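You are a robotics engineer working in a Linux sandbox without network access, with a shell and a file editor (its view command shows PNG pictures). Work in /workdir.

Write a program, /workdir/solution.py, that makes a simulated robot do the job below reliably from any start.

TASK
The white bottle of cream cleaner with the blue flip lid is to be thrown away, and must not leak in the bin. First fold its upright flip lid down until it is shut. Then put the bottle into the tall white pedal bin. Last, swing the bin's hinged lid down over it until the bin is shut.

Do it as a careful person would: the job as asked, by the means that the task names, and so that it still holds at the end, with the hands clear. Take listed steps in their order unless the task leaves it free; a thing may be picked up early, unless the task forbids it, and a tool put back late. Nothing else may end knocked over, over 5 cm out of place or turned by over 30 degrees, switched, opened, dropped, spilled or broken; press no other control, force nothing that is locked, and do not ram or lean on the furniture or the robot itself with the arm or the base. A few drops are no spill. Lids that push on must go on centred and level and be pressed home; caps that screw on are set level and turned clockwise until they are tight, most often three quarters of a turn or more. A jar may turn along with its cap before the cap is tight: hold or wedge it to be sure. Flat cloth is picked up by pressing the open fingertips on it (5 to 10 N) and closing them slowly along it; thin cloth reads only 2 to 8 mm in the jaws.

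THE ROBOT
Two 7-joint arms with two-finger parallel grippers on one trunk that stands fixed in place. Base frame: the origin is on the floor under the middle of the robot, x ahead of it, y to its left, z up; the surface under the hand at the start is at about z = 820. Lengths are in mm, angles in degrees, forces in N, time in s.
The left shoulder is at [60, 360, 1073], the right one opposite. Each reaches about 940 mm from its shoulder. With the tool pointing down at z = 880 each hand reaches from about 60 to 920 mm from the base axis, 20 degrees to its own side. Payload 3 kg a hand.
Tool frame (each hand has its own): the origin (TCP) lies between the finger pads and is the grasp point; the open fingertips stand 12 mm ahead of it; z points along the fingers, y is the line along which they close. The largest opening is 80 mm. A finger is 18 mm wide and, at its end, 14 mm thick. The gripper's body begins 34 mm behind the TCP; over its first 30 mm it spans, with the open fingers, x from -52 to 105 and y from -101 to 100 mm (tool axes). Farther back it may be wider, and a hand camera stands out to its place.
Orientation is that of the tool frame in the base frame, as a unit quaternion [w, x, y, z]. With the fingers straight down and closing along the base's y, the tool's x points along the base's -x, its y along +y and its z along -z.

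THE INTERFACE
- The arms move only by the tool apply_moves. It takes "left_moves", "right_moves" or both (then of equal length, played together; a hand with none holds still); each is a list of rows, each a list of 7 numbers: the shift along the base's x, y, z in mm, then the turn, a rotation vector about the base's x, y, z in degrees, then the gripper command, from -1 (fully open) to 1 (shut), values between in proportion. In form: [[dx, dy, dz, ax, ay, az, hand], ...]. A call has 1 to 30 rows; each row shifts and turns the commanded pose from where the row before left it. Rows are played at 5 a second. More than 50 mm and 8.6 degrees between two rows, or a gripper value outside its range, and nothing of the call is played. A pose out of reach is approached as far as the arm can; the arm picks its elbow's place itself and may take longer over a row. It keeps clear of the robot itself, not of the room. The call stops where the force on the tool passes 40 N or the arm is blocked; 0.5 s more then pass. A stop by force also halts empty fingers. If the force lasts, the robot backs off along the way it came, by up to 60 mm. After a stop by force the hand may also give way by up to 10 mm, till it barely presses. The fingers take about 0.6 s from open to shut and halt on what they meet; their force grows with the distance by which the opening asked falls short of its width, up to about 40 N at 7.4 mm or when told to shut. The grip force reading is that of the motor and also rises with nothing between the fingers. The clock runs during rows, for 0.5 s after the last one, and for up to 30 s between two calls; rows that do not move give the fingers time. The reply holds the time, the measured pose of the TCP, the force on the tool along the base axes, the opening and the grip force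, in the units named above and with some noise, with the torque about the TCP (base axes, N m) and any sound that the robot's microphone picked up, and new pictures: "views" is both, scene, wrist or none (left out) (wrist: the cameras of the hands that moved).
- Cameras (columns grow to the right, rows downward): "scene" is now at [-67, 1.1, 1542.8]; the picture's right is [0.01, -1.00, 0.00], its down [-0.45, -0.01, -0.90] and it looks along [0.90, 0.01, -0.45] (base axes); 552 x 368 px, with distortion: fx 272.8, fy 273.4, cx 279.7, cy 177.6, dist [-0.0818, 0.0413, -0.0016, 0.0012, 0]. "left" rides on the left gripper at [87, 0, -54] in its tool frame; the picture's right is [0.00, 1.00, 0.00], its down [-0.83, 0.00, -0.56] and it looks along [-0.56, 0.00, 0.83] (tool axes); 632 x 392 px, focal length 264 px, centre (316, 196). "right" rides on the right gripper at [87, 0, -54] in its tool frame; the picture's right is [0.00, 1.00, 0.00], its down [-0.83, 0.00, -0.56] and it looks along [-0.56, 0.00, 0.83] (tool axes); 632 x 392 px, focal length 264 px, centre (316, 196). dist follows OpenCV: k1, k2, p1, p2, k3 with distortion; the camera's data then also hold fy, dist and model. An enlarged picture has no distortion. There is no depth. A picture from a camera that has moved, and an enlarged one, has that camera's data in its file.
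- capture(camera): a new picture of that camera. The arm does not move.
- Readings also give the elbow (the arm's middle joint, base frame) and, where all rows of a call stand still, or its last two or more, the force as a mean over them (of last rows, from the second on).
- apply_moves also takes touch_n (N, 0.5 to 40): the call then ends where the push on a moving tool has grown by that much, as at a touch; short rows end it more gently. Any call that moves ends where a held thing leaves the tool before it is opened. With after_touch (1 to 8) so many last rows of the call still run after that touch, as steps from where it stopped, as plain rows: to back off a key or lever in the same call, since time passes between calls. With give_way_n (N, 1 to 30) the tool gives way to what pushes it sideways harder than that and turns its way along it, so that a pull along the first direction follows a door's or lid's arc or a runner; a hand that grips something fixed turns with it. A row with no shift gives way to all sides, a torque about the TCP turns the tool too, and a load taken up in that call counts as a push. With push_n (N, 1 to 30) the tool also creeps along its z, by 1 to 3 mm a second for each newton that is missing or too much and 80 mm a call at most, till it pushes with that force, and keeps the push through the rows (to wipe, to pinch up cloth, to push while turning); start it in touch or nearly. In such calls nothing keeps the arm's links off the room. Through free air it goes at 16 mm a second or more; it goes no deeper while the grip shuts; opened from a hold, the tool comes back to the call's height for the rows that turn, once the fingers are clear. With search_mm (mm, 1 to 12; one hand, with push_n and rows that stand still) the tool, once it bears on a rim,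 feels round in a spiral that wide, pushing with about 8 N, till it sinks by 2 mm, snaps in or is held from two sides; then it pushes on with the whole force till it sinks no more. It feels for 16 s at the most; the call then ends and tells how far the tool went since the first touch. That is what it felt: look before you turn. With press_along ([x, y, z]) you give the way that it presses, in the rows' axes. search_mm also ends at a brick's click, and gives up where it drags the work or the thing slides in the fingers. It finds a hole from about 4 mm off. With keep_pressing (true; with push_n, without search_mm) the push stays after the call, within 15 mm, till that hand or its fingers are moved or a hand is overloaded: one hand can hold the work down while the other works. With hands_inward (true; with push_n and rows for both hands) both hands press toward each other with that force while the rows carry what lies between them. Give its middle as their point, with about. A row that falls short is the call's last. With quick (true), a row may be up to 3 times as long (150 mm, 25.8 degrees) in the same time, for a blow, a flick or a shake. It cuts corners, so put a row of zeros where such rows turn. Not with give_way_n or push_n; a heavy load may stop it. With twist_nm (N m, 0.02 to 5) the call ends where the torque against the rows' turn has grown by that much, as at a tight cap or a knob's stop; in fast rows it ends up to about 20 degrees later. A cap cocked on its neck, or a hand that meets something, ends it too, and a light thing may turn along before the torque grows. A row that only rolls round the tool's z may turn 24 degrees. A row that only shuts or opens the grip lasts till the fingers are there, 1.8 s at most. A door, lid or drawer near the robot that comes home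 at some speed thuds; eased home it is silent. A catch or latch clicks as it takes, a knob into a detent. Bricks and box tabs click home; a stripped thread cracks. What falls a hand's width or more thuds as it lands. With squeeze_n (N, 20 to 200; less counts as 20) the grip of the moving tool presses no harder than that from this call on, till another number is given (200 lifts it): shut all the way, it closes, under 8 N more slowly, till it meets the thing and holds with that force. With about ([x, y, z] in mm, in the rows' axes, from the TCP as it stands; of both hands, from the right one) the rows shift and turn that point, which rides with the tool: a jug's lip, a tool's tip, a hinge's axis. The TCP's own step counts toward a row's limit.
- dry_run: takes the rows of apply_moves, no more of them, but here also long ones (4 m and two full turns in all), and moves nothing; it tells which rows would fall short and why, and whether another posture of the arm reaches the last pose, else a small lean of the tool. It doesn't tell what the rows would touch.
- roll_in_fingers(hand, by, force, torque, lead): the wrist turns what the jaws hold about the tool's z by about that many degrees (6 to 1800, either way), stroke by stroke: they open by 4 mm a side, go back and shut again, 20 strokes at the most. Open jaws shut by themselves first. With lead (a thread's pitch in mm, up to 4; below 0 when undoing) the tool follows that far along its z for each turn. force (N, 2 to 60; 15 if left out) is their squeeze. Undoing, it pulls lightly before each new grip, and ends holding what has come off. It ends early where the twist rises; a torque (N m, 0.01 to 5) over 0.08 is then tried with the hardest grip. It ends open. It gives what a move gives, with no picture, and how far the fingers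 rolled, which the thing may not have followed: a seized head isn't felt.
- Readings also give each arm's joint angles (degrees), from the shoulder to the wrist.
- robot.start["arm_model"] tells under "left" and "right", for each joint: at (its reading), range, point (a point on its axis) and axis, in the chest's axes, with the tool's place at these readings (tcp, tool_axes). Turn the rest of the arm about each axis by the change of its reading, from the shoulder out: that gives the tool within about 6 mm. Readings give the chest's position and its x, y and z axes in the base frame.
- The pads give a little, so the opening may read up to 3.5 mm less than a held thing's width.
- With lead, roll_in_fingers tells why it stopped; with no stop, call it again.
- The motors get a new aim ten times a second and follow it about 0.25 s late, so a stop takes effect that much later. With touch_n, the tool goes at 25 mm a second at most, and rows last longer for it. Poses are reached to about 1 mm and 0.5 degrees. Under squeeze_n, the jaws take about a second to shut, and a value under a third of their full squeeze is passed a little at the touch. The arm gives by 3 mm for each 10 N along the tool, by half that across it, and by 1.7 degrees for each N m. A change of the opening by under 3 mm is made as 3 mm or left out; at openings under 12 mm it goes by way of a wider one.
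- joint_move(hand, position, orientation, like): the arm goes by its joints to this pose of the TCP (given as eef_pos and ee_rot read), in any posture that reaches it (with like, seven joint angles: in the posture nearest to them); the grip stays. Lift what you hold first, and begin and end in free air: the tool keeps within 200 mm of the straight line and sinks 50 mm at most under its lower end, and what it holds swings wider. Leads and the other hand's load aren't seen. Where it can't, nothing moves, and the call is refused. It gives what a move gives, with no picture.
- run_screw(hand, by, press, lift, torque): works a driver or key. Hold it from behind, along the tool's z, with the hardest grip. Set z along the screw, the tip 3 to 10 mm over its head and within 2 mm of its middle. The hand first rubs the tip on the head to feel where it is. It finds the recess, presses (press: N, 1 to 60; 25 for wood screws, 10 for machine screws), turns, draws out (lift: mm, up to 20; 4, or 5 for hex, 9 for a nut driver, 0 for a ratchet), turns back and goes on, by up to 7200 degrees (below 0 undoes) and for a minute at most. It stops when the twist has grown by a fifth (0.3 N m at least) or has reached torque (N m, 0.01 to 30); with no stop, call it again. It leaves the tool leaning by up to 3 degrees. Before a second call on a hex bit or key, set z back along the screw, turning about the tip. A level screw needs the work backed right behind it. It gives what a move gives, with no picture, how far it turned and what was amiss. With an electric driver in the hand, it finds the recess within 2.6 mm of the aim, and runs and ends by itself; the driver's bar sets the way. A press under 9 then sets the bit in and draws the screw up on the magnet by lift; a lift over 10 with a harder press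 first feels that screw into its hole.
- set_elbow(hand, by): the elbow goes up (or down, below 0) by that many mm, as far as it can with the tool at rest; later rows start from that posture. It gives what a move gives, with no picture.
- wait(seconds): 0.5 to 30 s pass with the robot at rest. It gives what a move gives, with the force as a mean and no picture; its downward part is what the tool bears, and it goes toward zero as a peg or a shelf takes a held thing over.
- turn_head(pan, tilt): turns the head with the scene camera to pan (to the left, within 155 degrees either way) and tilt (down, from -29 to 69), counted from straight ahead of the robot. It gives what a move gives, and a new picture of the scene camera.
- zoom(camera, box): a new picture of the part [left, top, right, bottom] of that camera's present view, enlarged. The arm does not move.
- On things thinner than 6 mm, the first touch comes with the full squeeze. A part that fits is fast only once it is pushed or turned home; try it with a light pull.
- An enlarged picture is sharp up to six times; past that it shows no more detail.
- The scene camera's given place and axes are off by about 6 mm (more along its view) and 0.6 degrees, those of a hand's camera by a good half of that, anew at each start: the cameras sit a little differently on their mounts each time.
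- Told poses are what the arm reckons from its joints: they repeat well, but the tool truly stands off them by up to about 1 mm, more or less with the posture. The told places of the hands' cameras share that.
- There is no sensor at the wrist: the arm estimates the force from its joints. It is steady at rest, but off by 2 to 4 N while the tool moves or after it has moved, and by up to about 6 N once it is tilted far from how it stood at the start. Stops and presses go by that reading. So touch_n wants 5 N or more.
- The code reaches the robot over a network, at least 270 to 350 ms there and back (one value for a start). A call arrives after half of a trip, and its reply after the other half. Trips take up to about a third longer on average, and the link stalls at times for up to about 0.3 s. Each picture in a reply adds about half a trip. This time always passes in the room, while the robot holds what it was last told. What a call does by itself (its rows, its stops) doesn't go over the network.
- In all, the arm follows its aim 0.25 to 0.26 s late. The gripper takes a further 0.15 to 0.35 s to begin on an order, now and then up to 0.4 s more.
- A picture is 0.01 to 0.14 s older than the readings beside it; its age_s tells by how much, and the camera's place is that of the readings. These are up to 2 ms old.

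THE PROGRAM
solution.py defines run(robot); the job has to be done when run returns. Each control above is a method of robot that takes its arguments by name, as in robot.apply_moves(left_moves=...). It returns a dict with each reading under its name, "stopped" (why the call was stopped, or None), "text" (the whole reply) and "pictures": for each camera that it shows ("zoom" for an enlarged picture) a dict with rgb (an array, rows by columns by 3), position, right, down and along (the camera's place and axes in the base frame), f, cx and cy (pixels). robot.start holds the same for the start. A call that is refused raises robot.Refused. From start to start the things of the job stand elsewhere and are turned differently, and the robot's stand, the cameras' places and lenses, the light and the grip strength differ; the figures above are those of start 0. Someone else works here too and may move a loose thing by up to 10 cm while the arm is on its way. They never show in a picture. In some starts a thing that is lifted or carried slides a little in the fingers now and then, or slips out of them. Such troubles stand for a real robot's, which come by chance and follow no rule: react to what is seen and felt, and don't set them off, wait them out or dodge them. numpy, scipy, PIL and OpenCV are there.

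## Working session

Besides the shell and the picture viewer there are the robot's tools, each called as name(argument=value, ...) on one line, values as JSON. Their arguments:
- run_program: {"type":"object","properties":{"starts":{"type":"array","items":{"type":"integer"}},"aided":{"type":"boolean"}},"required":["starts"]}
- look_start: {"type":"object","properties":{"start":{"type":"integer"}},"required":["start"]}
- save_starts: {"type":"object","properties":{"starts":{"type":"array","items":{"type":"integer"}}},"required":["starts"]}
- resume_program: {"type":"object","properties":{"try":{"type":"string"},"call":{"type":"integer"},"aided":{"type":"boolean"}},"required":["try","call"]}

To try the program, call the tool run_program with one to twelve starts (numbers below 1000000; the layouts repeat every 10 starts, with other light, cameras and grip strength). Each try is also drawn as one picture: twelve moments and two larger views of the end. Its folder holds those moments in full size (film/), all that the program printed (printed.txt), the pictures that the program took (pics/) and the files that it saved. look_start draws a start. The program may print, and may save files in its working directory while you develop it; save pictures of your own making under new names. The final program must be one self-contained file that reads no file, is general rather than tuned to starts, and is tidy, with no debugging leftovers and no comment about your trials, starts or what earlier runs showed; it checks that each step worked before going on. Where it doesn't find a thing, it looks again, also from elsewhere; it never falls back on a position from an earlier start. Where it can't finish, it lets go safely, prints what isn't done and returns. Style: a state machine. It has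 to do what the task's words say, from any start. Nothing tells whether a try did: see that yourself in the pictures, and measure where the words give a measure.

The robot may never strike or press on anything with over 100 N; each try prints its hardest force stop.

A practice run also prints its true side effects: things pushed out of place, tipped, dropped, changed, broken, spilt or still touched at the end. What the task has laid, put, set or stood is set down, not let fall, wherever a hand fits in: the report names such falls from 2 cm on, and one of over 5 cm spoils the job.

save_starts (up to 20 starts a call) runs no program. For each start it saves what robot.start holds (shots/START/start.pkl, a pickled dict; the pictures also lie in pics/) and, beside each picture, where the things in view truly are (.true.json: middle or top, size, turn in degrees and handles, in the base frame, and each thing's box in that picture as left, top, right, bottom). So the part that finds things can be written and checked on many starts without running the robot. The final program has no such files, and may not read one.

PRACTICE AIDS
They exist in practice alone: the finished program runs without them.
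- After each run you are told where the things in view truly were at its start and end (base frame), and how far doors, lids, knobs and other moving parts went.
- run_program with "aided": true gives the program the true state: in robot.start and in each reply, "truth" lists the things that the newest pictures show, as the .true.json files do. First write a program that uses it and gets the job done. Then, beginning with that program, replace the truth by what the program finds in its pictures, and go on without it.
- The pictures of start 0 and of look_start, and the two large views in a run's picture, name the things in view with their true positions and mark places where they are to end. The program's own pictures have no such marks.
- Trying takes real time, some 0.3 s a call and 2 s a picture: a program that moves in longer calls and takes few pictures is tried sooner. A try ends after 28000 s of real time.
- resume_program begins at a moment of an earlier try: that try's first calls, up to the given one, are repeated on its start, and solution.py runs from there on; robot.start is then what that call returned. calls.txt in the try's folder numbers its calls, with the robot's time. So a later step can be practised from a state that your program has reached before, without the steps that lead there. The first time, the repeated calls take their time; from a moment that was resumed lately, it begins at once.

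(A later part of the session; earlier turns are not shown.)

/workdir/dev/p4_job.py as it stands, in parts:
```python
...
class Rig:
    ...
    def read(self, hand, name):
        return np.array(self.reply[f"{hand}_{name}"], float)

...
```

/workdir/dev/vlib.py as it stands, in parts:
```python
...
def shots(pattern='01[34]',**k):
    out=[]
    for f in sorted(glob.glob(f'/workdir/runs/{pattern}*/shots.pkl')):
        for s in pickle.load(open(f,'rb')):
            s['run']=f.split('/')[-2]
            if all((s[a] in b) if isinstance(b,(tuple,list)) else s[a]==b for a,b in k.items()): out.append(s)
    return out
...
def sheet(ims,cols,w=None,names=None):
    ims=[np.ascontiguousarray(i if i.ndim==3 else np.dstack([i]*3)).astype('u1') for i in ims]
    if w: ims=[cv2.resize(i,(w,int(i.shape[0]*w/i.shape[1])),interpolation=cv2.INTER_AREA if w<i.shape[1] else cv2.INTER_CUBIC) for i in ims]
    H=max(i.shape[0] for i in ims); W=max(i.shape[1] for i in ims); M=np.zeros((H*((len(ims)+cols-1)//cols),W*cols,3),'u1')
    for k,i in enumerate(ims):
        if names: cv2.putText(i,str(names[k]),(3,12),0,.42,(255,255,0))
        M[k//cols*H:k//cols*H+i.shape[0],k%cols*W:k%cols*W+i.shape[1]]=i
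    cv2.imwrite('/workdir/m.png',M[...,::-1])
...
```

```bash
cd /workdir; for d in runs/026*; do echo "$d $(grep -c 'left the tool' $d/log.txt) $(grep 'NOTE drop' $d/log.txt | cut -c10-) $(grep "NOTE {" $d/log.txt | grep -o "'tilt': [0-9]*" | head -1) $(grep -A1 'NOTE drop' $d/log.txt | grep -o 'heard.*') | $(sed -n '/STATE fold_flip/,/STATE choose/p' $d/log.txt | grep -o 'tilt [0-9]* flip [-0-9.]*\|click' | tr '\n' ' ')"; done; grep -h "left the tool" runs/026*/log.txt | cut -c1-170;  cd dev; cat > e20.py <<'EOF'
exec(open('/workdir/dev/vlib.py').read())
ims=[];names=[]
for st in (41,44,46,55):
    S=shots(f'026_start{st}',state='after'); ims+=[S[2]['pic']['rgb']]; names+=[st]
for st in (50,53):
    S=shots(f'026_start{st}',state='look_into_bin'); ims+=[S[-1]['pic']['rgb']]; names+=[st]
sheet(ims,3,w=480,names=names)
EOF
python3 e20.py
```

```text
runs/026_start41 1  at row 11 of 38 [ 570.9 -167.7 1347.6] 'tilt': 90 heard: thud | tilt 0 flip 71.2 tilt 0 flip 16.0 click tilt 0 flip -0.0 tilt 0 flip -0.0 
runs/026_start44 1  at row 5 of 27 [ 609.2  -18.6 1257.5] 'tilt': 90 heard: thud | tilt 0 flip 69.9 tilt 0 flip 19.6 click tilt 0 flip -0.0 
runs/026_start45 0  at row 9 of 33 [ 523.9   69.2 1357.8] 'tilt': 90 heard: click, thud, thud, thud | tilt 0 flip 68.8 tilt 0 flip 18.0 click tilt 0 flip -0.0 
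runs/026_start46 0  at row 14 of 33 [ 631.4  -57.3 1405.1] 'tilt': 90 heard: thud | tilt 0 flip 70.5 tilt 0 flip 20.1 click tilt 0 flip -0.0 
runs/026_start47 0  at row 8 of 59 [ 314.  -139.1 1314. ] 'tilt': 90 heard: thud | tilt 0 flip 71.6 tilt 0 flip 18.7 click tilt 0 flip -0.0 tilt 0 flip -0.0 
runs/026_start48 1  at row 23 of 29 [ 560.2  145.1 1124.2] 'tilt': 0  | tilt 0 flip 72.3 tilt 0 flip 20.1 click tilt 0 flip -0.0 
runs/026_start49 1  at row 11 of 31 [ 526.4  -56.5 1398. ] 'tilt': 0  | tilt 0 flip 69.1 tilt 0 flip 18.1 click tilt 0 flip -0.0 tilt 0 flip -0.0 
runs/026_start50 0  at row 14 of 29 [ 622.   106.1 1391.7] 'tilt': 0 heard: thud | tilt 0 flip 70.9 tilt 0 flip 70.8 tilt 0 flip 19.0 click tilt 0 flip -0.0 
runs/026_start51 0  at row 9 of 38 [ 563.7 -154.1 1360.2] 'tilt': 90 heard: thud | tilt 0 flip 68.8 tilt 0 flip 17.8 click tilt 0 flip -0.0 tilt 0 flip -0.0 
runs/026_start52 1  at row 6 of 27 [ 429.3 -186.  1303.9] 'tilt': 0  | tilt 0 flip 69.9 tilt 0 flip 21.3 click tilt 0 flip -0.0 
runs/026_start53 0  at row 18 of 28 [ 496.8  191.9 1202.5] 'tilt': 16 heard: thud | tilt 0 flip 71.0 tilt 0 flip 19.8 click tilt 0 flip -0.0 
runs/026_start55 0  at row 7 of 33 [ 528.7  -18.4 1328.1] 'tilt': 85 heard: thud | tilt 0 flip 69.4 tilt 0 flip 19.3 click tilt 0 flip -0.0 tilt 0 flip -0.0 
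  #38 [104.1] right 14r p [ 689.3 -218.9 1183.2] F [-0.9, -0.5, 2.4] w 0.0 15.2 q [37, 9, -28, 94, 10, 67, -30] stopped in row 7 (right hand): the held thing left the too
  #27 [69.0] right 8r p [ 583.4  -66.7 1025.4] F [1.3, -0.5, -0.6] w 0.0 27.3 q [20, 12, 10, 111, -2, 58, 45] stopped in row 8 (right hand): the held thing left the tool;
  #29 [55.4] right 26r p [ 427.1  -68.8 1203.3] F [-0.5, 0.2, -1.3] w 0.0 15.6 q [15, -20, 19, 120, 10, 76, -47] stopped in row 5 (right hand): the held thing left the to
  #29 [53.0] right 14r p [ 492.6 -187.2 1163.5] F [-0.5, 0.1, -0.8] w 0.0 17.6 q [3, -22, 18, 129, 4, 65, 24] stopped in row 4 (right hand): the held thing left the tool;
  #28 [53.9] right 9r p [ 430.5 -284.3 1171.1] F [0.9, -1.0, -0.4] w 0.0 24.5 q [11, -32, 1, 135, 0, 78, -20] stopped in row 4 (right hand): the held thing left the tool;
```

View /workdir/m.png

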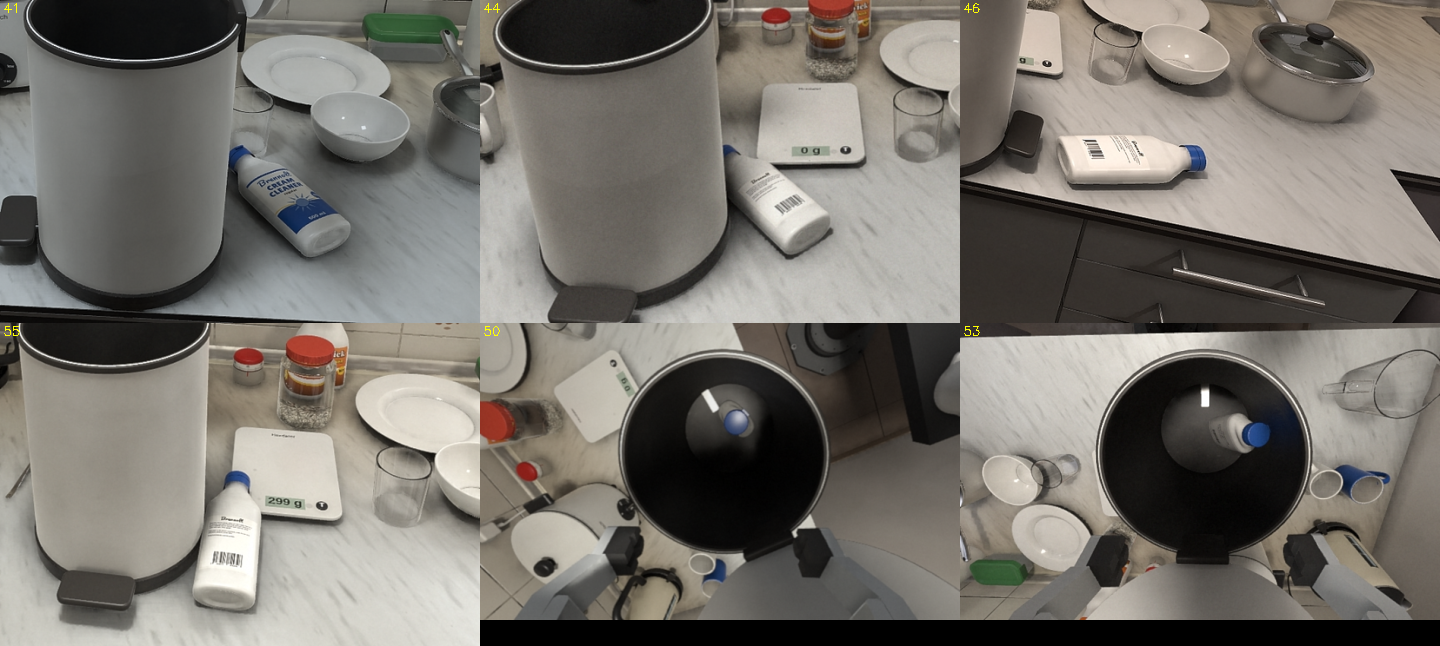

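```bash
cd /workdir/dev; wc -l p*.py d_*.py; cat p1_base.py
```

```text
  255 p1_base.py
  316 p2_vision.py
  379 p3_plan.py
  387 p4_job.py
  299 p4_old.py
   17 d_drop.py
   57 d_log.py
    6 d_resume.py
   11 d_stop.py
   14 d_truth.py
 1741 total
"""Shut the cleaner's flip lid, stand the bottle in the pedal bin and shut the bin.

The file has four parts: geometry (the arms and the things), vision, path planning, and
the job itself, which is a state machine. Lengths are in mm and angles in degrees.
"""
from contextlib import suppress
from dataclasses import dataclass, replace

import cv2
import numpy as np
from scipy import ndimage, optimize
from scipy.spatial.transform import Rotation

# ======================================================================================
# Geometry
# ======================================================================================

UP = np.array([0.0, 0.0, 1.0])
TOOL_DOWN = np.diag([-1.0, 1.0, -1.0])
SIDE = {"left": 1, "right": -1}
OTHER = {"left": "right", "right": "left"}
COUNTER_Z = 820.0

# The bottle. Heights count from its foot.
CAP_RADIUS = 20.0
CAP_BOTTOM = 189.0
CAP_TOP = 205.0
FLIP_PIVOT = 207.0
FLIP_THICKNESS = 8.5
GRIP_HEIGHT = 194.5

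# The bin. Heights count from its foot, distances on its lid from the hinge.
BIN_RADIUS = 127.0
BIN_INNER_RADIUS = 114.5
BIN_FLOOR = 24.0
BIN_RIM = 345.0
BIN_PIVOT = 349.0
HINGE_OFFSET = 125.0
LID_RADIUS = 125.0
LID_OPEN = 94.0
TAB_END = 272.0
TAB_HALF_WIDTH = 35.0
TAB_THICKNESS = 5.0


def unit(v):
    return v / np.linalg.norm(v, axis=-1, keepdims=True)


def length(v):
    return np.linalg.norm(v, axis=-1)


def wrap(angle):
    return (angle + 180.0) % 360.0 - 180.0


def heading(angle):
    """Level unit vectors of the given bearings."""
    a = np.radians(angle)
    return np.stack([np.cos(a), np.sin(a), 0.0 * a], axis=-1)


def bearing(v):
    return np.degrees(np.arctan2(v[..., 1], v[..., 0]))


def turn(rotvec):
    """Rotation matrices of rotation vectors of any leading shape."""
    rotvec = np.asarray(rotvec, float)
    flat = Rotation.from_rotvec(rotvec.reshape(-1, 3), degrees=True).as_matrix()
    return flat.reshape(rotvec.shape + (3,))


def make_pose(position, yaw, tilt=0.0):
    """A pose is [x, y, z, yaw, lean about x, lean about y], counted from 'fingers down'.

    The leans are a rotation vector in the yawed frame. A tilt turns the hand about the
    line of its jaws, so that the fingers point along the bearing yaw.
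    """
    position = np.asarray(position, float)
    parts = [position[..., 0], position[..., 1], position[..., 2], yaw, 0.0, -np.asarray(tilt)]
    return np.stack(np.broadcast_arrays(*parts), axis=-1)


def pose_axes(pose):
    lean = np.concatenate([pose[..., 4:], 0.0 * pose[..., :1]], axis=-1)
    return turn(pose[..., 3:4] * UP) @ turn(lean) @ TOOL_DOWN


def pose_of(position, axes):
    """The pose of a tool frame that is given by its origin and rotation matrix."""
    rotation = axes @ TOOL_DOWN
    up = rotation[..., 2, :]
    across = np.cross(up, UP)
    angle = np.degrees(np.arctan2(length(across), up[..., 2]))
    lean = across * (angle / np.maximum(length(across), 1e-9))[..., None]
    yaw = bearing((rotation @ turn(-lean))[..., :, 0])
    return np.concatenate([position, yaw[..., None], lean[..., :2]], axis=-1)


def shifted(pose, offset):
    offset = np.asarray(offset, float)
    return pose + np.concatenate([offset, 0.0 * offset], axis=-1)


def box_distance(*gaps):
    """Signed distance to a box, from how far a point lies outside it on each axis."""
    gaps = np.broadcast_arrays(*gaps)
    outside = np.sqrt(sum(np.maximum(g, 0.0) ** 2 for g in gaps))
    return outside + np.minimum(np.maximum.reduce(gaps), 0.0)


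@dataclass
class Bottle:
    """foot: middle of its base. facing: bearing from the flip lid's hinge to its tab."""
    foot: np.ndarray
    facing: float
    flip: float

    DISC = 18.85 * heading(np.arange(0.0, 360.0, 18.0))

    @property
    def cap(self):
        return self.foot + CAP_TOP * UP

    def blue_parts(self):
        """The corners of three convex bodies: the cap, the flip lid and its tab."""
        (c, s, _), (cf, sf, _) = heading(np.array([self.facing, self.flip]))
        axes = np.array([[c, s, 0.0], [-s, c, 0.0], UP])
        flipped = np.array([[cf, 0.0, sf], [0.0, 1.0, 0.0], [-sf, 0.0, cf]])
        cap = np.vstack([self.DISC + z * UP for z in (190.8, 204.1)])
        lid = np.vstack([self.DISC + [CAP_RADIUS, 0.0, n] for n in (-1.2, 6.8)])
        tab = np.array([(x, y, n) for x in (30.0, 42.4) for y in (-5.9, 5.9) for n in (0.8, 2.1)])
        hinged = [part @ flipped + [-CAP_RADIUS, 0.0, FLIP_PIVOT] for part in (lid, tab)]
        return [self.foot + part @ axes for part in [cap] + hinged]

    def distance(self, points):
        rel = points - self.foot
        return box_distance(length(rel[..., :2]) - 48.0, rel[..., 2] - FLIP_PIVOT - 44.0)


@dataclass
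class Bin:
    """foot: middle of its base. hinge: bearing of the lid's hinge. lid: how far it is open."""
    foot: np.ndarray
    hinge: float
    lid: float

    @property
    def pivot(self):
        return self.foot + HINGE_OFFSET * heading(self.hinge) + BIN_PIVOT * UP

    def holds(self, point):
        return length((point - self.foot)[:2]) < BIN_INNER_RADIUS

    def lid_axes(self, lid=None):
        """Columns: from the hinge to the tab, along the hinge, out of the lid's top."""
        angle = np.radians(self.lid if lid is None else lid)[..., None]
        front = -heading(self.hinge)
        along = front * np.cos(angle) + UP * np.sin(angle)
        normal = UP * np.cos(angle) - front * np.sin(angle)
        return np.stack([along, np.cross(normal, along), normal], axis=-1)

    def on_lid(self, local, lid=None):
        return self.pivot + np.asarray(local, float) @ self.lid_axes(lid).T

    def distance(self, points, lid=None, with_tab=True):
        rel = points - self.foot
        middle, half = (BIN_RADIUS + BIN_INNER_RADIUS) / 2, (BIN_RADIUS - BIN_INNER_RADIUS) / 2
        back, across = rel @ heading(self.hinge), rel @ heading(self.hinge + 90.0)
        parts = [box_distance(abs(np.hypot(back, across) - middle) - half, rel[..., 2] - BIN_PIVOT),
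                 box_distance(abs(back + 155.0) - 32.0, abs(across) - 45.0, rel[..., 2] - 50.0)]
        r, a, n = np.moveaxis((points - self.pivot) @ self.lid_axes(lid), -1, 0)
        radius = np.hypot(r - LID_RADIUS, a)
        parts += [box_distance(radius - reach, n - top, -3.0 - n)
                  for reach, top in ((LID_RADIUS, 13.0), (105.0, 25.0), (65.0, 34.0))]
        if with_tab:
            parts.append(box_distance(abs(r - TAB_END + 15.0) - 15.0, abs(a) - TAB_HALF_WIDTH,
                                      abs(n - TAB_THICKNESS / 2) - TAB_THICKNESS / 2))
        return np.minimum.reduce(parts)


class Chain:
    """One arm's kinematics, and its body as spheres. Works on many postures at once."""

    # Centre in the tool frame and radius: palm, gripper body, what stands out from it, wrist.
    HAND = ([(x, y, -47, 14) for x in (-11, 11) for y in (-88, -62, -37, -12, 12, 37, 62, 88)]
            + [(0, y, -84, 29) for y in (-72, -36, 0, 36, 72)]
            + [(90, 0, -60, 19), (58, 0, -86, 14), (-37, 0, -69, 23), (0, -68, -126, 28), (0, 68, -126, 28)]
            + [(0, 0, z, 47) for z in (-125, -165, -207, -245)])

    def __init__(self, start, hand):
        model = start["arm_model"][hand]
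        origin, chest = np.array(start["chest position"]), np.array(start["chest axes"])
        self.zero = np.radians(model["at"])
        self.low, self.high = np.radians(model["range"]).T
        self.points = origin + np.array(model["point"]) @ chest
        self.axes = unit(np.array(model["axis"]) @ chest)
        self.skew = np.array([np.cross(np.eye(3), axis) for axis in self.axes])
        self.tcp = origin + np.array(model["tcp"]) @ chest
        self.tool = (np.array(model["tool_axes"]) @ chest).T
        self.shoulder = self.points[0]

        shoulder, upper, elbow, wrist = self.points[[0, 2, 3, 5]]
        back = self.axes[4] * np.sign(self.axes[4] @ (elbow - wrist))
        inward = -SIDE[hand] * self.axes[5] * np.sign(self.axes[5][1])
        links = {
            2: [(shoulder + (upper - shoulder) * k, 64) for k in (0.4, 0.6, 0.8)],
            3: [(elbow + self.axes[3] * k, 62) for k in (-50, 0, 50)],
            4: [(wrist + back * b + inward * i, r) for b, i, r in
                ((340, 0, 60), (285, 0, 58), (230, 0, 56), (180, 48, 48), (120, 82, 38),
                 (60, 90, 38), (0, 82, 50))],
            5: [(wrist, 50), (wrist + inward * 35, 52),
                ((wrist + self.tcp - 207 * self.tool[:, 2]) / 2, 48)],
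            6: [(self.tcp + self.tool @ s[:3], s[3]) for s in self.HAND]}
        self.spheres = {i: np.array([c for c, _ in link]) for i, link in links.items()}
        self.radii = np.array([r for link in links.values() for _, r in link], float)

    def frames(self, q):
        """Rotation and shift of each link from where it stood at the start."""
        rotation, shift = np.tile(np.eye(3), (len(q), 1, 1)), np.zeros((len(q), 3))
        frames = []
        for i, skew in enumerate(self.skew):
            angle = (q[:, i] - self.zero[i])[:, None, None]
            step = np.eye(3) + np.sin(angle) * skew + (1 - np.cos(angle)) * (skew @ skew)
            shift = shift + (rotation @ (self.points[i] - step @ self.points[i])[..., None])[..., 0]
            rotation = rotation @ step
            frames.append((rotation, shift))
        return frames

    def body(self, q):
        frames = self.frames(q)
        return np.concatenate([centres @ frames[i][0].swapaxes(1, 2) + frames[i][1][:, None]
                               for i, centres in self.spheres.items()], axis=1)

    def follow(self, q, position, axes):
        """The posture that the least joint motion gives at a pose, and what it falls short by."""
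        for _ in range(3):
            frames = self.frames(q)
            rotation, shift = frames[-1]
            tcp = rotation @ self.tcp + shift
            twist = 0.5 * np.cross(rotation @ self.tool, axes, axis=1).sum(axis=2)
            error = np.concatenate([position - tcp, 300.0 * twist], axis=1)
            if length(error).max() < 1.0:
                break
            axis = np.stack([r @ a for (r, _), a in zip(frames, self.axes)], axis=1)
            point = np.stack([r @ p + s for (r, s), p in zip(frames, self.points)], axis=1)
            jacobian = np.concatenate([np.cross(axis, tcp[:, None] - point), 300.0 * axis], axis=2)
            normal = jacobian.swapaxes(1, 2) @ jacobian + 30.0 * np.eye(6)
            step = (jacobian @ np.linalg.solve(normal, error[..., None]))[..., 0]
            q = np.clip(q + np.clip(step, -0.25, 0.25), self.low, self.high)
        return q, length(error)
```

```bash
cd /workdir/dev; cat p4_job.py
```

```text
# ======================================================================================
# The job
# ======================================================================================


class Setback(Exception):
    """A step didn't work. The job gets its hands clear, looks again and goes on."""


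class Rig:
    """The robot, with the poses and jaw openings that its hands were last told."""

    def __init__(self, robot):
        self.robot, self.reply = robot, robot.start
        self.chains = {hand: Chain(robot.start, hand) for hand in SIDE}
        self.poses = {hand: self.measured_pose(hand, 0.0) for hand in SIDE}
        self.jaws = {hand: self.read(hand, "grip_width") for hand in SIDE}
        self.head_error = np.zeros(3)
        self.camera_places = {hand: (CAMERA_PLACE, 0.5) for hand in SIDE}
        for hand in SIDE:
            self.view_of(hand, robot.start["pictures"][hand], calibrate=True)

    def read(self, hand, name):
        return np.array(self.reply[f"{hand}_{name}"], float)

    def posture(self, hand):
        return np.radians(self.read(hand, "joint angles"))

    def tool_axes(self, hand):
        return Rotation.from_quat(np.roll(self.read(hand, "ee_rot"), -1)).as_matrix()

    def measured_pose(self, hand, near_yaw):
        pose = pose_of(self.read(hand, "eef_pos"), self.tool_axes(hand))
        pose[3] = near_yaw + wrap(pose[3] - near_yaw)
        return pose

    def outline(self, hand):
        """A few large spheres round an arm."""
        chain, some = self.chains[hand], [1, 4, 7, 10, 13, 19, 32, 36, 37, 42, 45]
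        return np.column_stack([chain.body(self.posture(hand)[None])[0, some], chain.radii[some] + 50.0])

    def view_of(self, camera, picture, calibrate=False):
        """A picture with its camera's place put right."""
        view = View(picture)
        if camera == "scene":
            view.position -= self.head_error
            return view
        tcp, axes, opening = self.read(camera, "eef_pos"), self.tool_axes(camera), self.read(camera, "grip_width")
        if calibrate and opening > OPEN - 5.0:
            fits = self.camera_places[camera], find_camera_place(view, axes, opening)
            self.camera_places[camera] = max(fits, key=lambda fit: fit[1])
        view.position = tcp + axes @ self.camera_places[camera][0]
        return view

    def look(self, camera):
        return self.view_of(camera, self.robot.capture(camera=camera)["pictures"][camera], calibrate=True)

    def look_around(self):
        """Yields the head's view, and for as long as it is asked, views with the head turned."""
        yield self.look("scene")
        for pan, tilt in ((-25, 38), (25, 38), (0, 55), self.robot.start["head pan, tilt"]):
            self.reply = self.robot.turn_head(pan=pan, tilt=tilt)
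            yield self.view_of("scene", self.reply["pictures"]["scene"])

    def zoom(self, view, point, size):
        """An enlarged picture of what lies within size of a point in the head's view."""
        height, width = view.rgb.shape[:2]
        half = np.array([width / height, 1.0]) * np.clip(view.scale(point) * size, height / 12, height / 2)
        middle = np.clip(view.project(point), half, [width, height] - half)
        box = np.concatenate([np.ceil(middle - half), np.floor(middle + half)])
        return self.view_of("scene", self.robot.zoom(camera="scene", box=box.astype(int).tolist())["pictures"]["zoom"])

    def step_through(self, hand, poses, **options):
        """Play one row for each pose. Returns why the arm stopped early, or None."""
        for first in range(0, len(poses), 30):
            path = np.vstack([self.poses[hand], poses[first:first + 30]])
            axes = pose_axes(path)
            turns = Rotation.from_matrix(axes[1:] @ axes[:-1].swapaxes(1, 2)).as_rotvec(degrees=True)
            grip = np.full(len(turns), np.clip(1.0 - self.jaws[hand] / 40.0, -1.0, 1.0))
            rows = np.column_stack([np.diff(path[:, :3], axis=0), turns, grip])
            self.reply = self.robot.apply_moves(**{f"{hand}_moves": rows.tolist()}, **options)
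            measured, self.poses[hand] = self.measured_pose(hand, path[-1, 3]), path[-1]
            if self.reply["stopped"] or "out of reach" in self.reply["text"]:
                self.poses[hand] = measured
                return self.reply["stopped"] or "out of reach"
        return None

    def follow(self, hand, leg, fastest=48.0):
        """Move along a leg of a plan, the slower the less room there is."""
        poses = np.vstack([self.poses[hand], leg.poses[1:]])
        stride = np.minimum(np.maximum(1.4 * ndimage.minimum_filter1d(leg.room, 2), 11.0), fastest)
        angle = length(np.diff(poses[:, 3:], axis=0)) + abs(np.diff(poses[:, 3])) * 0.2
        rows = np.maximum(np.maximum(length(np.diff(poses[:, :3], axis=0)), 3.0 * angle) / stride, angle / 8.0)
        clock = np.concatenate([[0.0], np.cumsum(rows + 1e-6)])
        ticks = np.linspace(0.0, clock[-1], int(np.ceil(clock[-1])) + 1)[1:]
        return self.step_through(hand, np.column_stack([np.interp(ticks, clock, p) for p in poses.T]))

    def shift(self, hand, offset, stride, **options):
        count = max(1, int(np.ceil(length(offset) / stride)))
        steps = np.outer(np.arange(1, count + 1) / count, offset)
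        return self.step_through(hand, shifted(self.poses[hand], steps), **options)

    def set_jaws(self, hand, opening):
        self.jaws[hand] = opening
        self.step_through(hand, self.poses[hand][None])

    def is_holding(self, hand):
        return self.jaws[hand] == SHUT and self.read(hand, "grip_width") > 2.0 * CAP_RADIUS - 8.0


class Job:
    """The state machine. Each state is a method that returns the next state."""

    MAX_STATES = 120
    MAX_SETBACKS = 14

    def __init__(self, robot):
        self.rig, self.rng = Rig(robot), np.random.default_rng(0)
        self.bin = self.bottle = self.counter = self.scene = None
        self.resting = {}
        self.bin_in_scene = self.carry_plan = self.spot = None

    def run(self):
        state, setbacks = self.draw_back, 0
        for _ in range(self.MAX_STATES):
            try:
                state = state()
            except (Setback, self.rig.robot.Refused) as trouble:
                print(f"Setback in {state.__name__}: {trouble}")
                setbacks += 1
                state = self.get_clear if setbacks < self.MAX_SETBACKS else None
            if state is None:
                break
        self.finish()

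    def finish(self):
        steps = {"the flip lid is not shut": self.bottle and self.bottle.flip < FLIP_SHUT,
                 "the bottle is not in the bin": self.bottle and self.bin.holds(self.bottle.foot),
                 "the bin is not shut": self.bin and self.bin.lid == 0.0}
        missing = [step for step, done in steps.items() if not done]
        if missing and self.bin:
            with suppress(Setback, self.rig.robot.Refused):
                self.get_clear()
        print("Not done: " + "; ".join(missing) if missing else "Done.")

    # ---- Getting about ----

    def planner(self, hand):
        """A planner for a hand, which counts on the other one being at rest."""
        return Planner(hand, self.rig.chains[hand], self.rig.posture(hand), self.rig.poses[hand],
                       Room(self.bin, self.bottle, self.resting[OTHER[hand]]), self.rng)

    def best_hand(self, make_plan, point, good, rounds=3):
        """Plan for the hands in turn, first the one nearer to a point, till a plan is good enough."""
        plans = []
        for hand in sorted(SIDE, key=lambda hand: length(self.rig.chains[hand].shoulder - point)) * rounds:
            plans.append(make_plan(self.planner(hand)))
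            best = min(plans, key=lambda plan: plan.rank)
            if best.rank < good * (0.8 + 0.2 * len(plans)):
                break
        return best

    def play(self, plan, name, **options):
        trouble = self.rig.follow(plan.hand, plan.legs[name], **options)
        if trouble:
            raise Setback(trouble)

    def travel(self, hand, goal, posture=None):
        if length(goal - self.rig.poses[hand]) < 0.5:
            return
        planner = self.planner(hand)
        planner.room.other = self.rig.outline(OTHER[hand])
        for _ in range(3):
            plan = planner.route(goal, self.rig.jaws[hand], posture)
            if plan.feasible:
                return self.play(plan, "route")
        raise Setback(f"no free way for the {hand} hand")

    def rest(self, hand):
        self.travel(hand, rest_pose(hand))
        self.resting[hand] = self.rig.outline(hand)

    def go_to_start(self, plan):
        if not plan.feasible:
            raise Setback("no hand can reach")
        self.rest(OTHER[plan.hand])
        self.travel(plan.hand, plan.legs["start"].poses[-1], plan.legs["start"].q)

    # ---- Handling the bottle ----

    def look_at_bottle(self, hand):
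        """Measure the bottle with the hand's camera. Returns how far it is from where it was thought."""
        fits = standing_bottles(self.rig.look(hand), self.bottle.foot[2])
        seen = [bottle for bottle, match in fits
                if match > (FAIR_MATCH if length(bottle.foot - self.bottle.foot) < 10.0 else GOOD_MATCH)]
        if not seen:
            raise Setback("the bottle isn't where it was")
        before, self.bottle = self.bottle, seen[0]
        moved = length(self.bottle.foot - before.foot)
        if self.bottle.flip < FLIP_SHUT and moved < 25.0:
            self.bottle.facing = before.facing
        return moved

    def hover_over_bottle(self, plan, make_plan):
        """Go to a plan's start, look at the bottle from there, and plan anew for what is seen."""
        for _ in range(4):
            self.go_to_start(plan)
            moved = self.look_at_bottle(plan.hand)
            plan = make_plan(self.planner(plan.hand), plan.settings)
            if moved < 25.0 and length(plan.legs["start"].poses[-1] - self.rig.poses[plan.hand]) < 40.0:
                break
        self.go_to_start(plan)
        return plan

    def carry(self, plan, *names):
        """Take the bottle by its cap, carry it along the legs and stand it there, or else put it back."""
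        hand, way = plan.hand, Leg.joined([plan.legs[name] for name in names])
        self.play(plan, "reach", fastest=22.0)
        self.rig.set_jaws(hand, SHUT)
        if abs(self.rig.read(hand, "grip_width") - 2.0 * CAP_RADIUS) > 3.0:
            raise Setback("the jaws missed the cap")
        trouble = self.set_down(hand, way)
        if trouble:
            self.set_down(hand, way.back_from(self.rig.poses[hand]))
            raise Setback(trouble)
        self.play(plan, "leave", fastest=30.0)

    def set_down(self, hand, way):
        """Follow a way, feel for the ground at its end and let go. Returns why it was not reached."""
        end = way.poses[-1]
        poses = np.maximum(way.poses, [-np.inf, -np.inf, end[2] + 10.0, -np.inf, -np.inf, -np.inf])
        trouble = self.rig.follow(hand, replace(way, poses=poses))
        for _ in range(3):
            rest = end[:3] - self.rig.poses[hand][:3]
            if not self.rig.is_holding(hand):
                raise Setback("the bottle slipped out")
            if length(rest[:2]) > 15.0 or rest[2] < -100.0:
                return trouble
            self.rig.shift(hand, (rest[2] - 6.0) * UP, 2.5, touch_n=6.0)
            if self.rig.is_holding(hand) and self.rig.poses[hand][2] < end[2] + 35.0:
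                return self.rig.set_jaws(hand, OPEN)
        return "something is in the way"

    # ---- The states ----

    def draw_back(self):
        """Both hands come back from the counter, out of the head camera's sight."""
        for hand in SIDE:
            start, self.rig.jaws[hand] = self.rig.poses[hand], OPEN
            count = int(length(rest_pose(hand) - start) / 45.0) + 1
            self.rig.step_through(hand, np.linspace(start, rest_pose(hand), count + 1)[1:])
            self.resting[hand] = self.rig.outline(hand)
        return self.find_bin

    def find_bin(self):
        for view in self.rig.look_around():
            if self.bin and fit_lid(view, self.bin) == 0.0:
                self.bin.lid = 0.0
                return None
            foot = find_open_bin(view)
            if foot is not None:
                view = self.rig.zoom(view, foot + 400.0 * UP, 260.0)
                foot, contrast = fit_rim(view, foot, 25.0, 70.0)
                if contrast > 0.12:
                    break
        else:
            raise Setback("no open bin is in sight")
        self.bin = Bin(foot, fit_hinge(view, foot, LID_OPEN), LID_OPEN)
        self.bin.lid = fit_lid(view, self.bin)
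        self.bin_in_scene, self.bin.foot = foot, np.append(foot[:2], COUNTER_Z)
        return self.look_into_bin

    def look_into_bin(self):
        """Measure the bin from above, and see whether the bottle is in it."""
        plan = self.best_hand(Planner.view_of_bin, self.bin.foot, 25.0)
        self.go_to_start(plan)
        view = self.rig.look(plan.hand)
        foot, contrast = fit_rim(view, self.bin.foot, 50.0, 30.0)
        if contrast < 0.25:
            raise Setback("the bin isn't where it was")
        self.bin = Bin(foot, fit_hinge(view, foot, self.bin.lid), self.bin.lid)
        if abs(foot[2] - COUNTER_Z) < 5.0:
            self.bin.foot = np.append(foot[:2], COUNTER_Z)
        if self.bin_in_scene is not None and length(self.bin_in_scene - foot) < 40.0:
            self.rig.head_error += self.bin_in_scene - self.bin.foot
        self.bin_in_scene = None
        for bottle, match in standing_bottles(view, self.bin.foot[2] + BIN_FLOOR):
            if match > GOOD_MATCH and self.bin.holds(bottle.foot):
                self.bottle = bottle
                return self.shut_bin if bottle.flip < FLIP_SHUT else self.fold_flip_lid
        self.rest(plan.hand)
        return self.find_bottle

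    def find_bottle(self):
        for view in self.rig.look_around():
            for guess, _ in standing_bottles(view, self.bin.foot[2])[:3]:
                bottle, match = fit_cap(self.rig.zoom(view, guess.cap, 120.0), guess)
                if match > GOOD_MATCH:
                    self.bottle, self.scene, self.counter = bottle, view, Counter(view, bottle)
                    return self.choose_hand if bottle.flip < FLIP_SHUT else self.fold_flip_lid
        raise Setback("the bottle is not in sight")

    def fold_flip_lid(self):
        plan = self.best_hand(lambda planner: planner.fold(self.bottle), self.bottle.foot, 20.0)
        plan = self.hover_over_bottle(plan, lambda planner, guess: planner.fold(self.bottle, guess))
        hand, shut = plan.hand, plan.legs["press"].poses[-1]
        self.rig.set_jaws(hand, SHUT)
        self.play(plan, "reach", fastest=22.0)
        self.rig.look(hand)
        sweep = plan.legs["sweep"]
        self.rig.follow(hand, Leg(sweep.poses[:5], sweep.room[:4], None), fastest=6.0)
        self.rig.look(hand)
        self.rig.follow(hand, Leg(sweep.poses[4:], sweep.room[4:], None), fastest=6.0)
        self.rig.shift(hand, shut[:3] - 4.0 * UP - self.rig.poses[hand][:3], 1.5, touch_n=12.0)
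        home = "click" in self.rig.reply["text"] or self.rig.read(hand, "eef_pos")[2] < shut[2] + 1.0
        self.play(plan, "leave", fastest=30.0)
        self.rig.set_jaws(hand, OPEN)
        self.look_at_bottle(hand)
        if not home or self.bottle.flip > FLIP_SHUT:
            self.bottle.flip = max(self.bottle.flip, FLIP_SHUT)
            raise Setback("the flip lid didn't catch")
        return self.look_into_bin if self.bin.holds(self.bottle.foot) else self.choose_hand

    def choose_hand(self):
        """Find a hand that can take the bottle into the bin, if need be from another spot."""
        self.carry_plan = direct = self.best_hand(lambda planner: planner.carry(self.bottle), self.bottle.foot, 22.0, 1)
        if direct.rank < 30.0:
            return self.put_in_bin
        moved = self.best_hand(lambda planner: planner.carry(self.bottle, self.counter), self.bin.foot, 22.0)
        if moved.rank + 10.0 > direct.rank:
            return self.put_in_bin
        self.carry_plan, self.spot = moved, self.bottle.foot + np.append(moved.settings[:2], 0.0)
        return self.move_bottle

    def move_bottle(self):
        plan = self.best_hand(lambda planner: planner.move_over(self.bottle, self.spot), self.bottle.foot, 20.0)
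        plan = self.hover_over_bottle(plan, lambda planner, guess: planner.move_over(self.bottle, self.spot, guess))
        self.carry(plan, "lift", "lower")
        self.bottle = replace(self.bottle, foot=self.spot, facing=self.bottle.facing + plan.settings[2])
        self.look_at_bottle(plan.hand)
        self.carry_plan = self.planner(self.carry_plan.hand).carry(self.bottle, guess=self.carry_plan.settings)
        return self.put_in_bin

    def put_in_bin(self):
        plan = self.hover_over_bottle(
            self.carry_plan, lambda planner, guess: planner.carry(self.bottle, guess=guess, rounds=4))
        if self.bottle.flip > FLIP_SHUT:
            return self.fold_flip_lid
        if not bin_has_stayed(self.scene, self.rig.look("scene"), self.bin):
            raise Setback("the bin has been moved")
        self.carry(plan, "lift", "over", "lower")
        self.bottle.foot = self.bin.foot + BIN_FLOOR * UP
        return self.look_into_bin

    def shut_bin(self):
        plan = self.best_hand(Planner.shut_bin, self.bin.pivot, 14.0)
        self.go_to_start(plan)
        self.play(plan, "reach")
        self.rig.set_jaws(plan.hand, TAB_GAP)
        self.play(plan, "swing", fastest=18.0)
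        self.play(plan, "settle", fastest=1.8)
        self.play(plan, "leave")
        self.bin.lid = 0.0
        self.rig.jaws[plan.hand] = OPEN
        self.rest(plan.hand)
        self.bin.lid = LID_OPEN
        return self.find_bin

    def get_clear(self):
        """Let go, draw the hands away from whatever they are at and bring them to rest."""
        for hand in SIDE if self.bin else ():
            pose = self.rig.poses[hand]
            if self.rig.jaws[hand] == SHUT:
                self.rig.set_jaws(hand, OPEN)
            height = pose[2] - self.bin.foot[2] - BIN_RIM
            if self.bin.holds(pose[:3]) and height < 70.0:
                self.rig.shift(hand, (70.0 - height) * UP, 14.0)
            elif height < -80.0 or self.rig.jaws[hand] == TAB_GAP:
                self.rig.shift(hand, -80.0 * pose_axes(pose)[:, 2], 20.0)
            self.rig.jaws[hand] = OPEN
            self.rest(hand)
        return self.find_bin


def run(robot):
    Job(robot).run()
```

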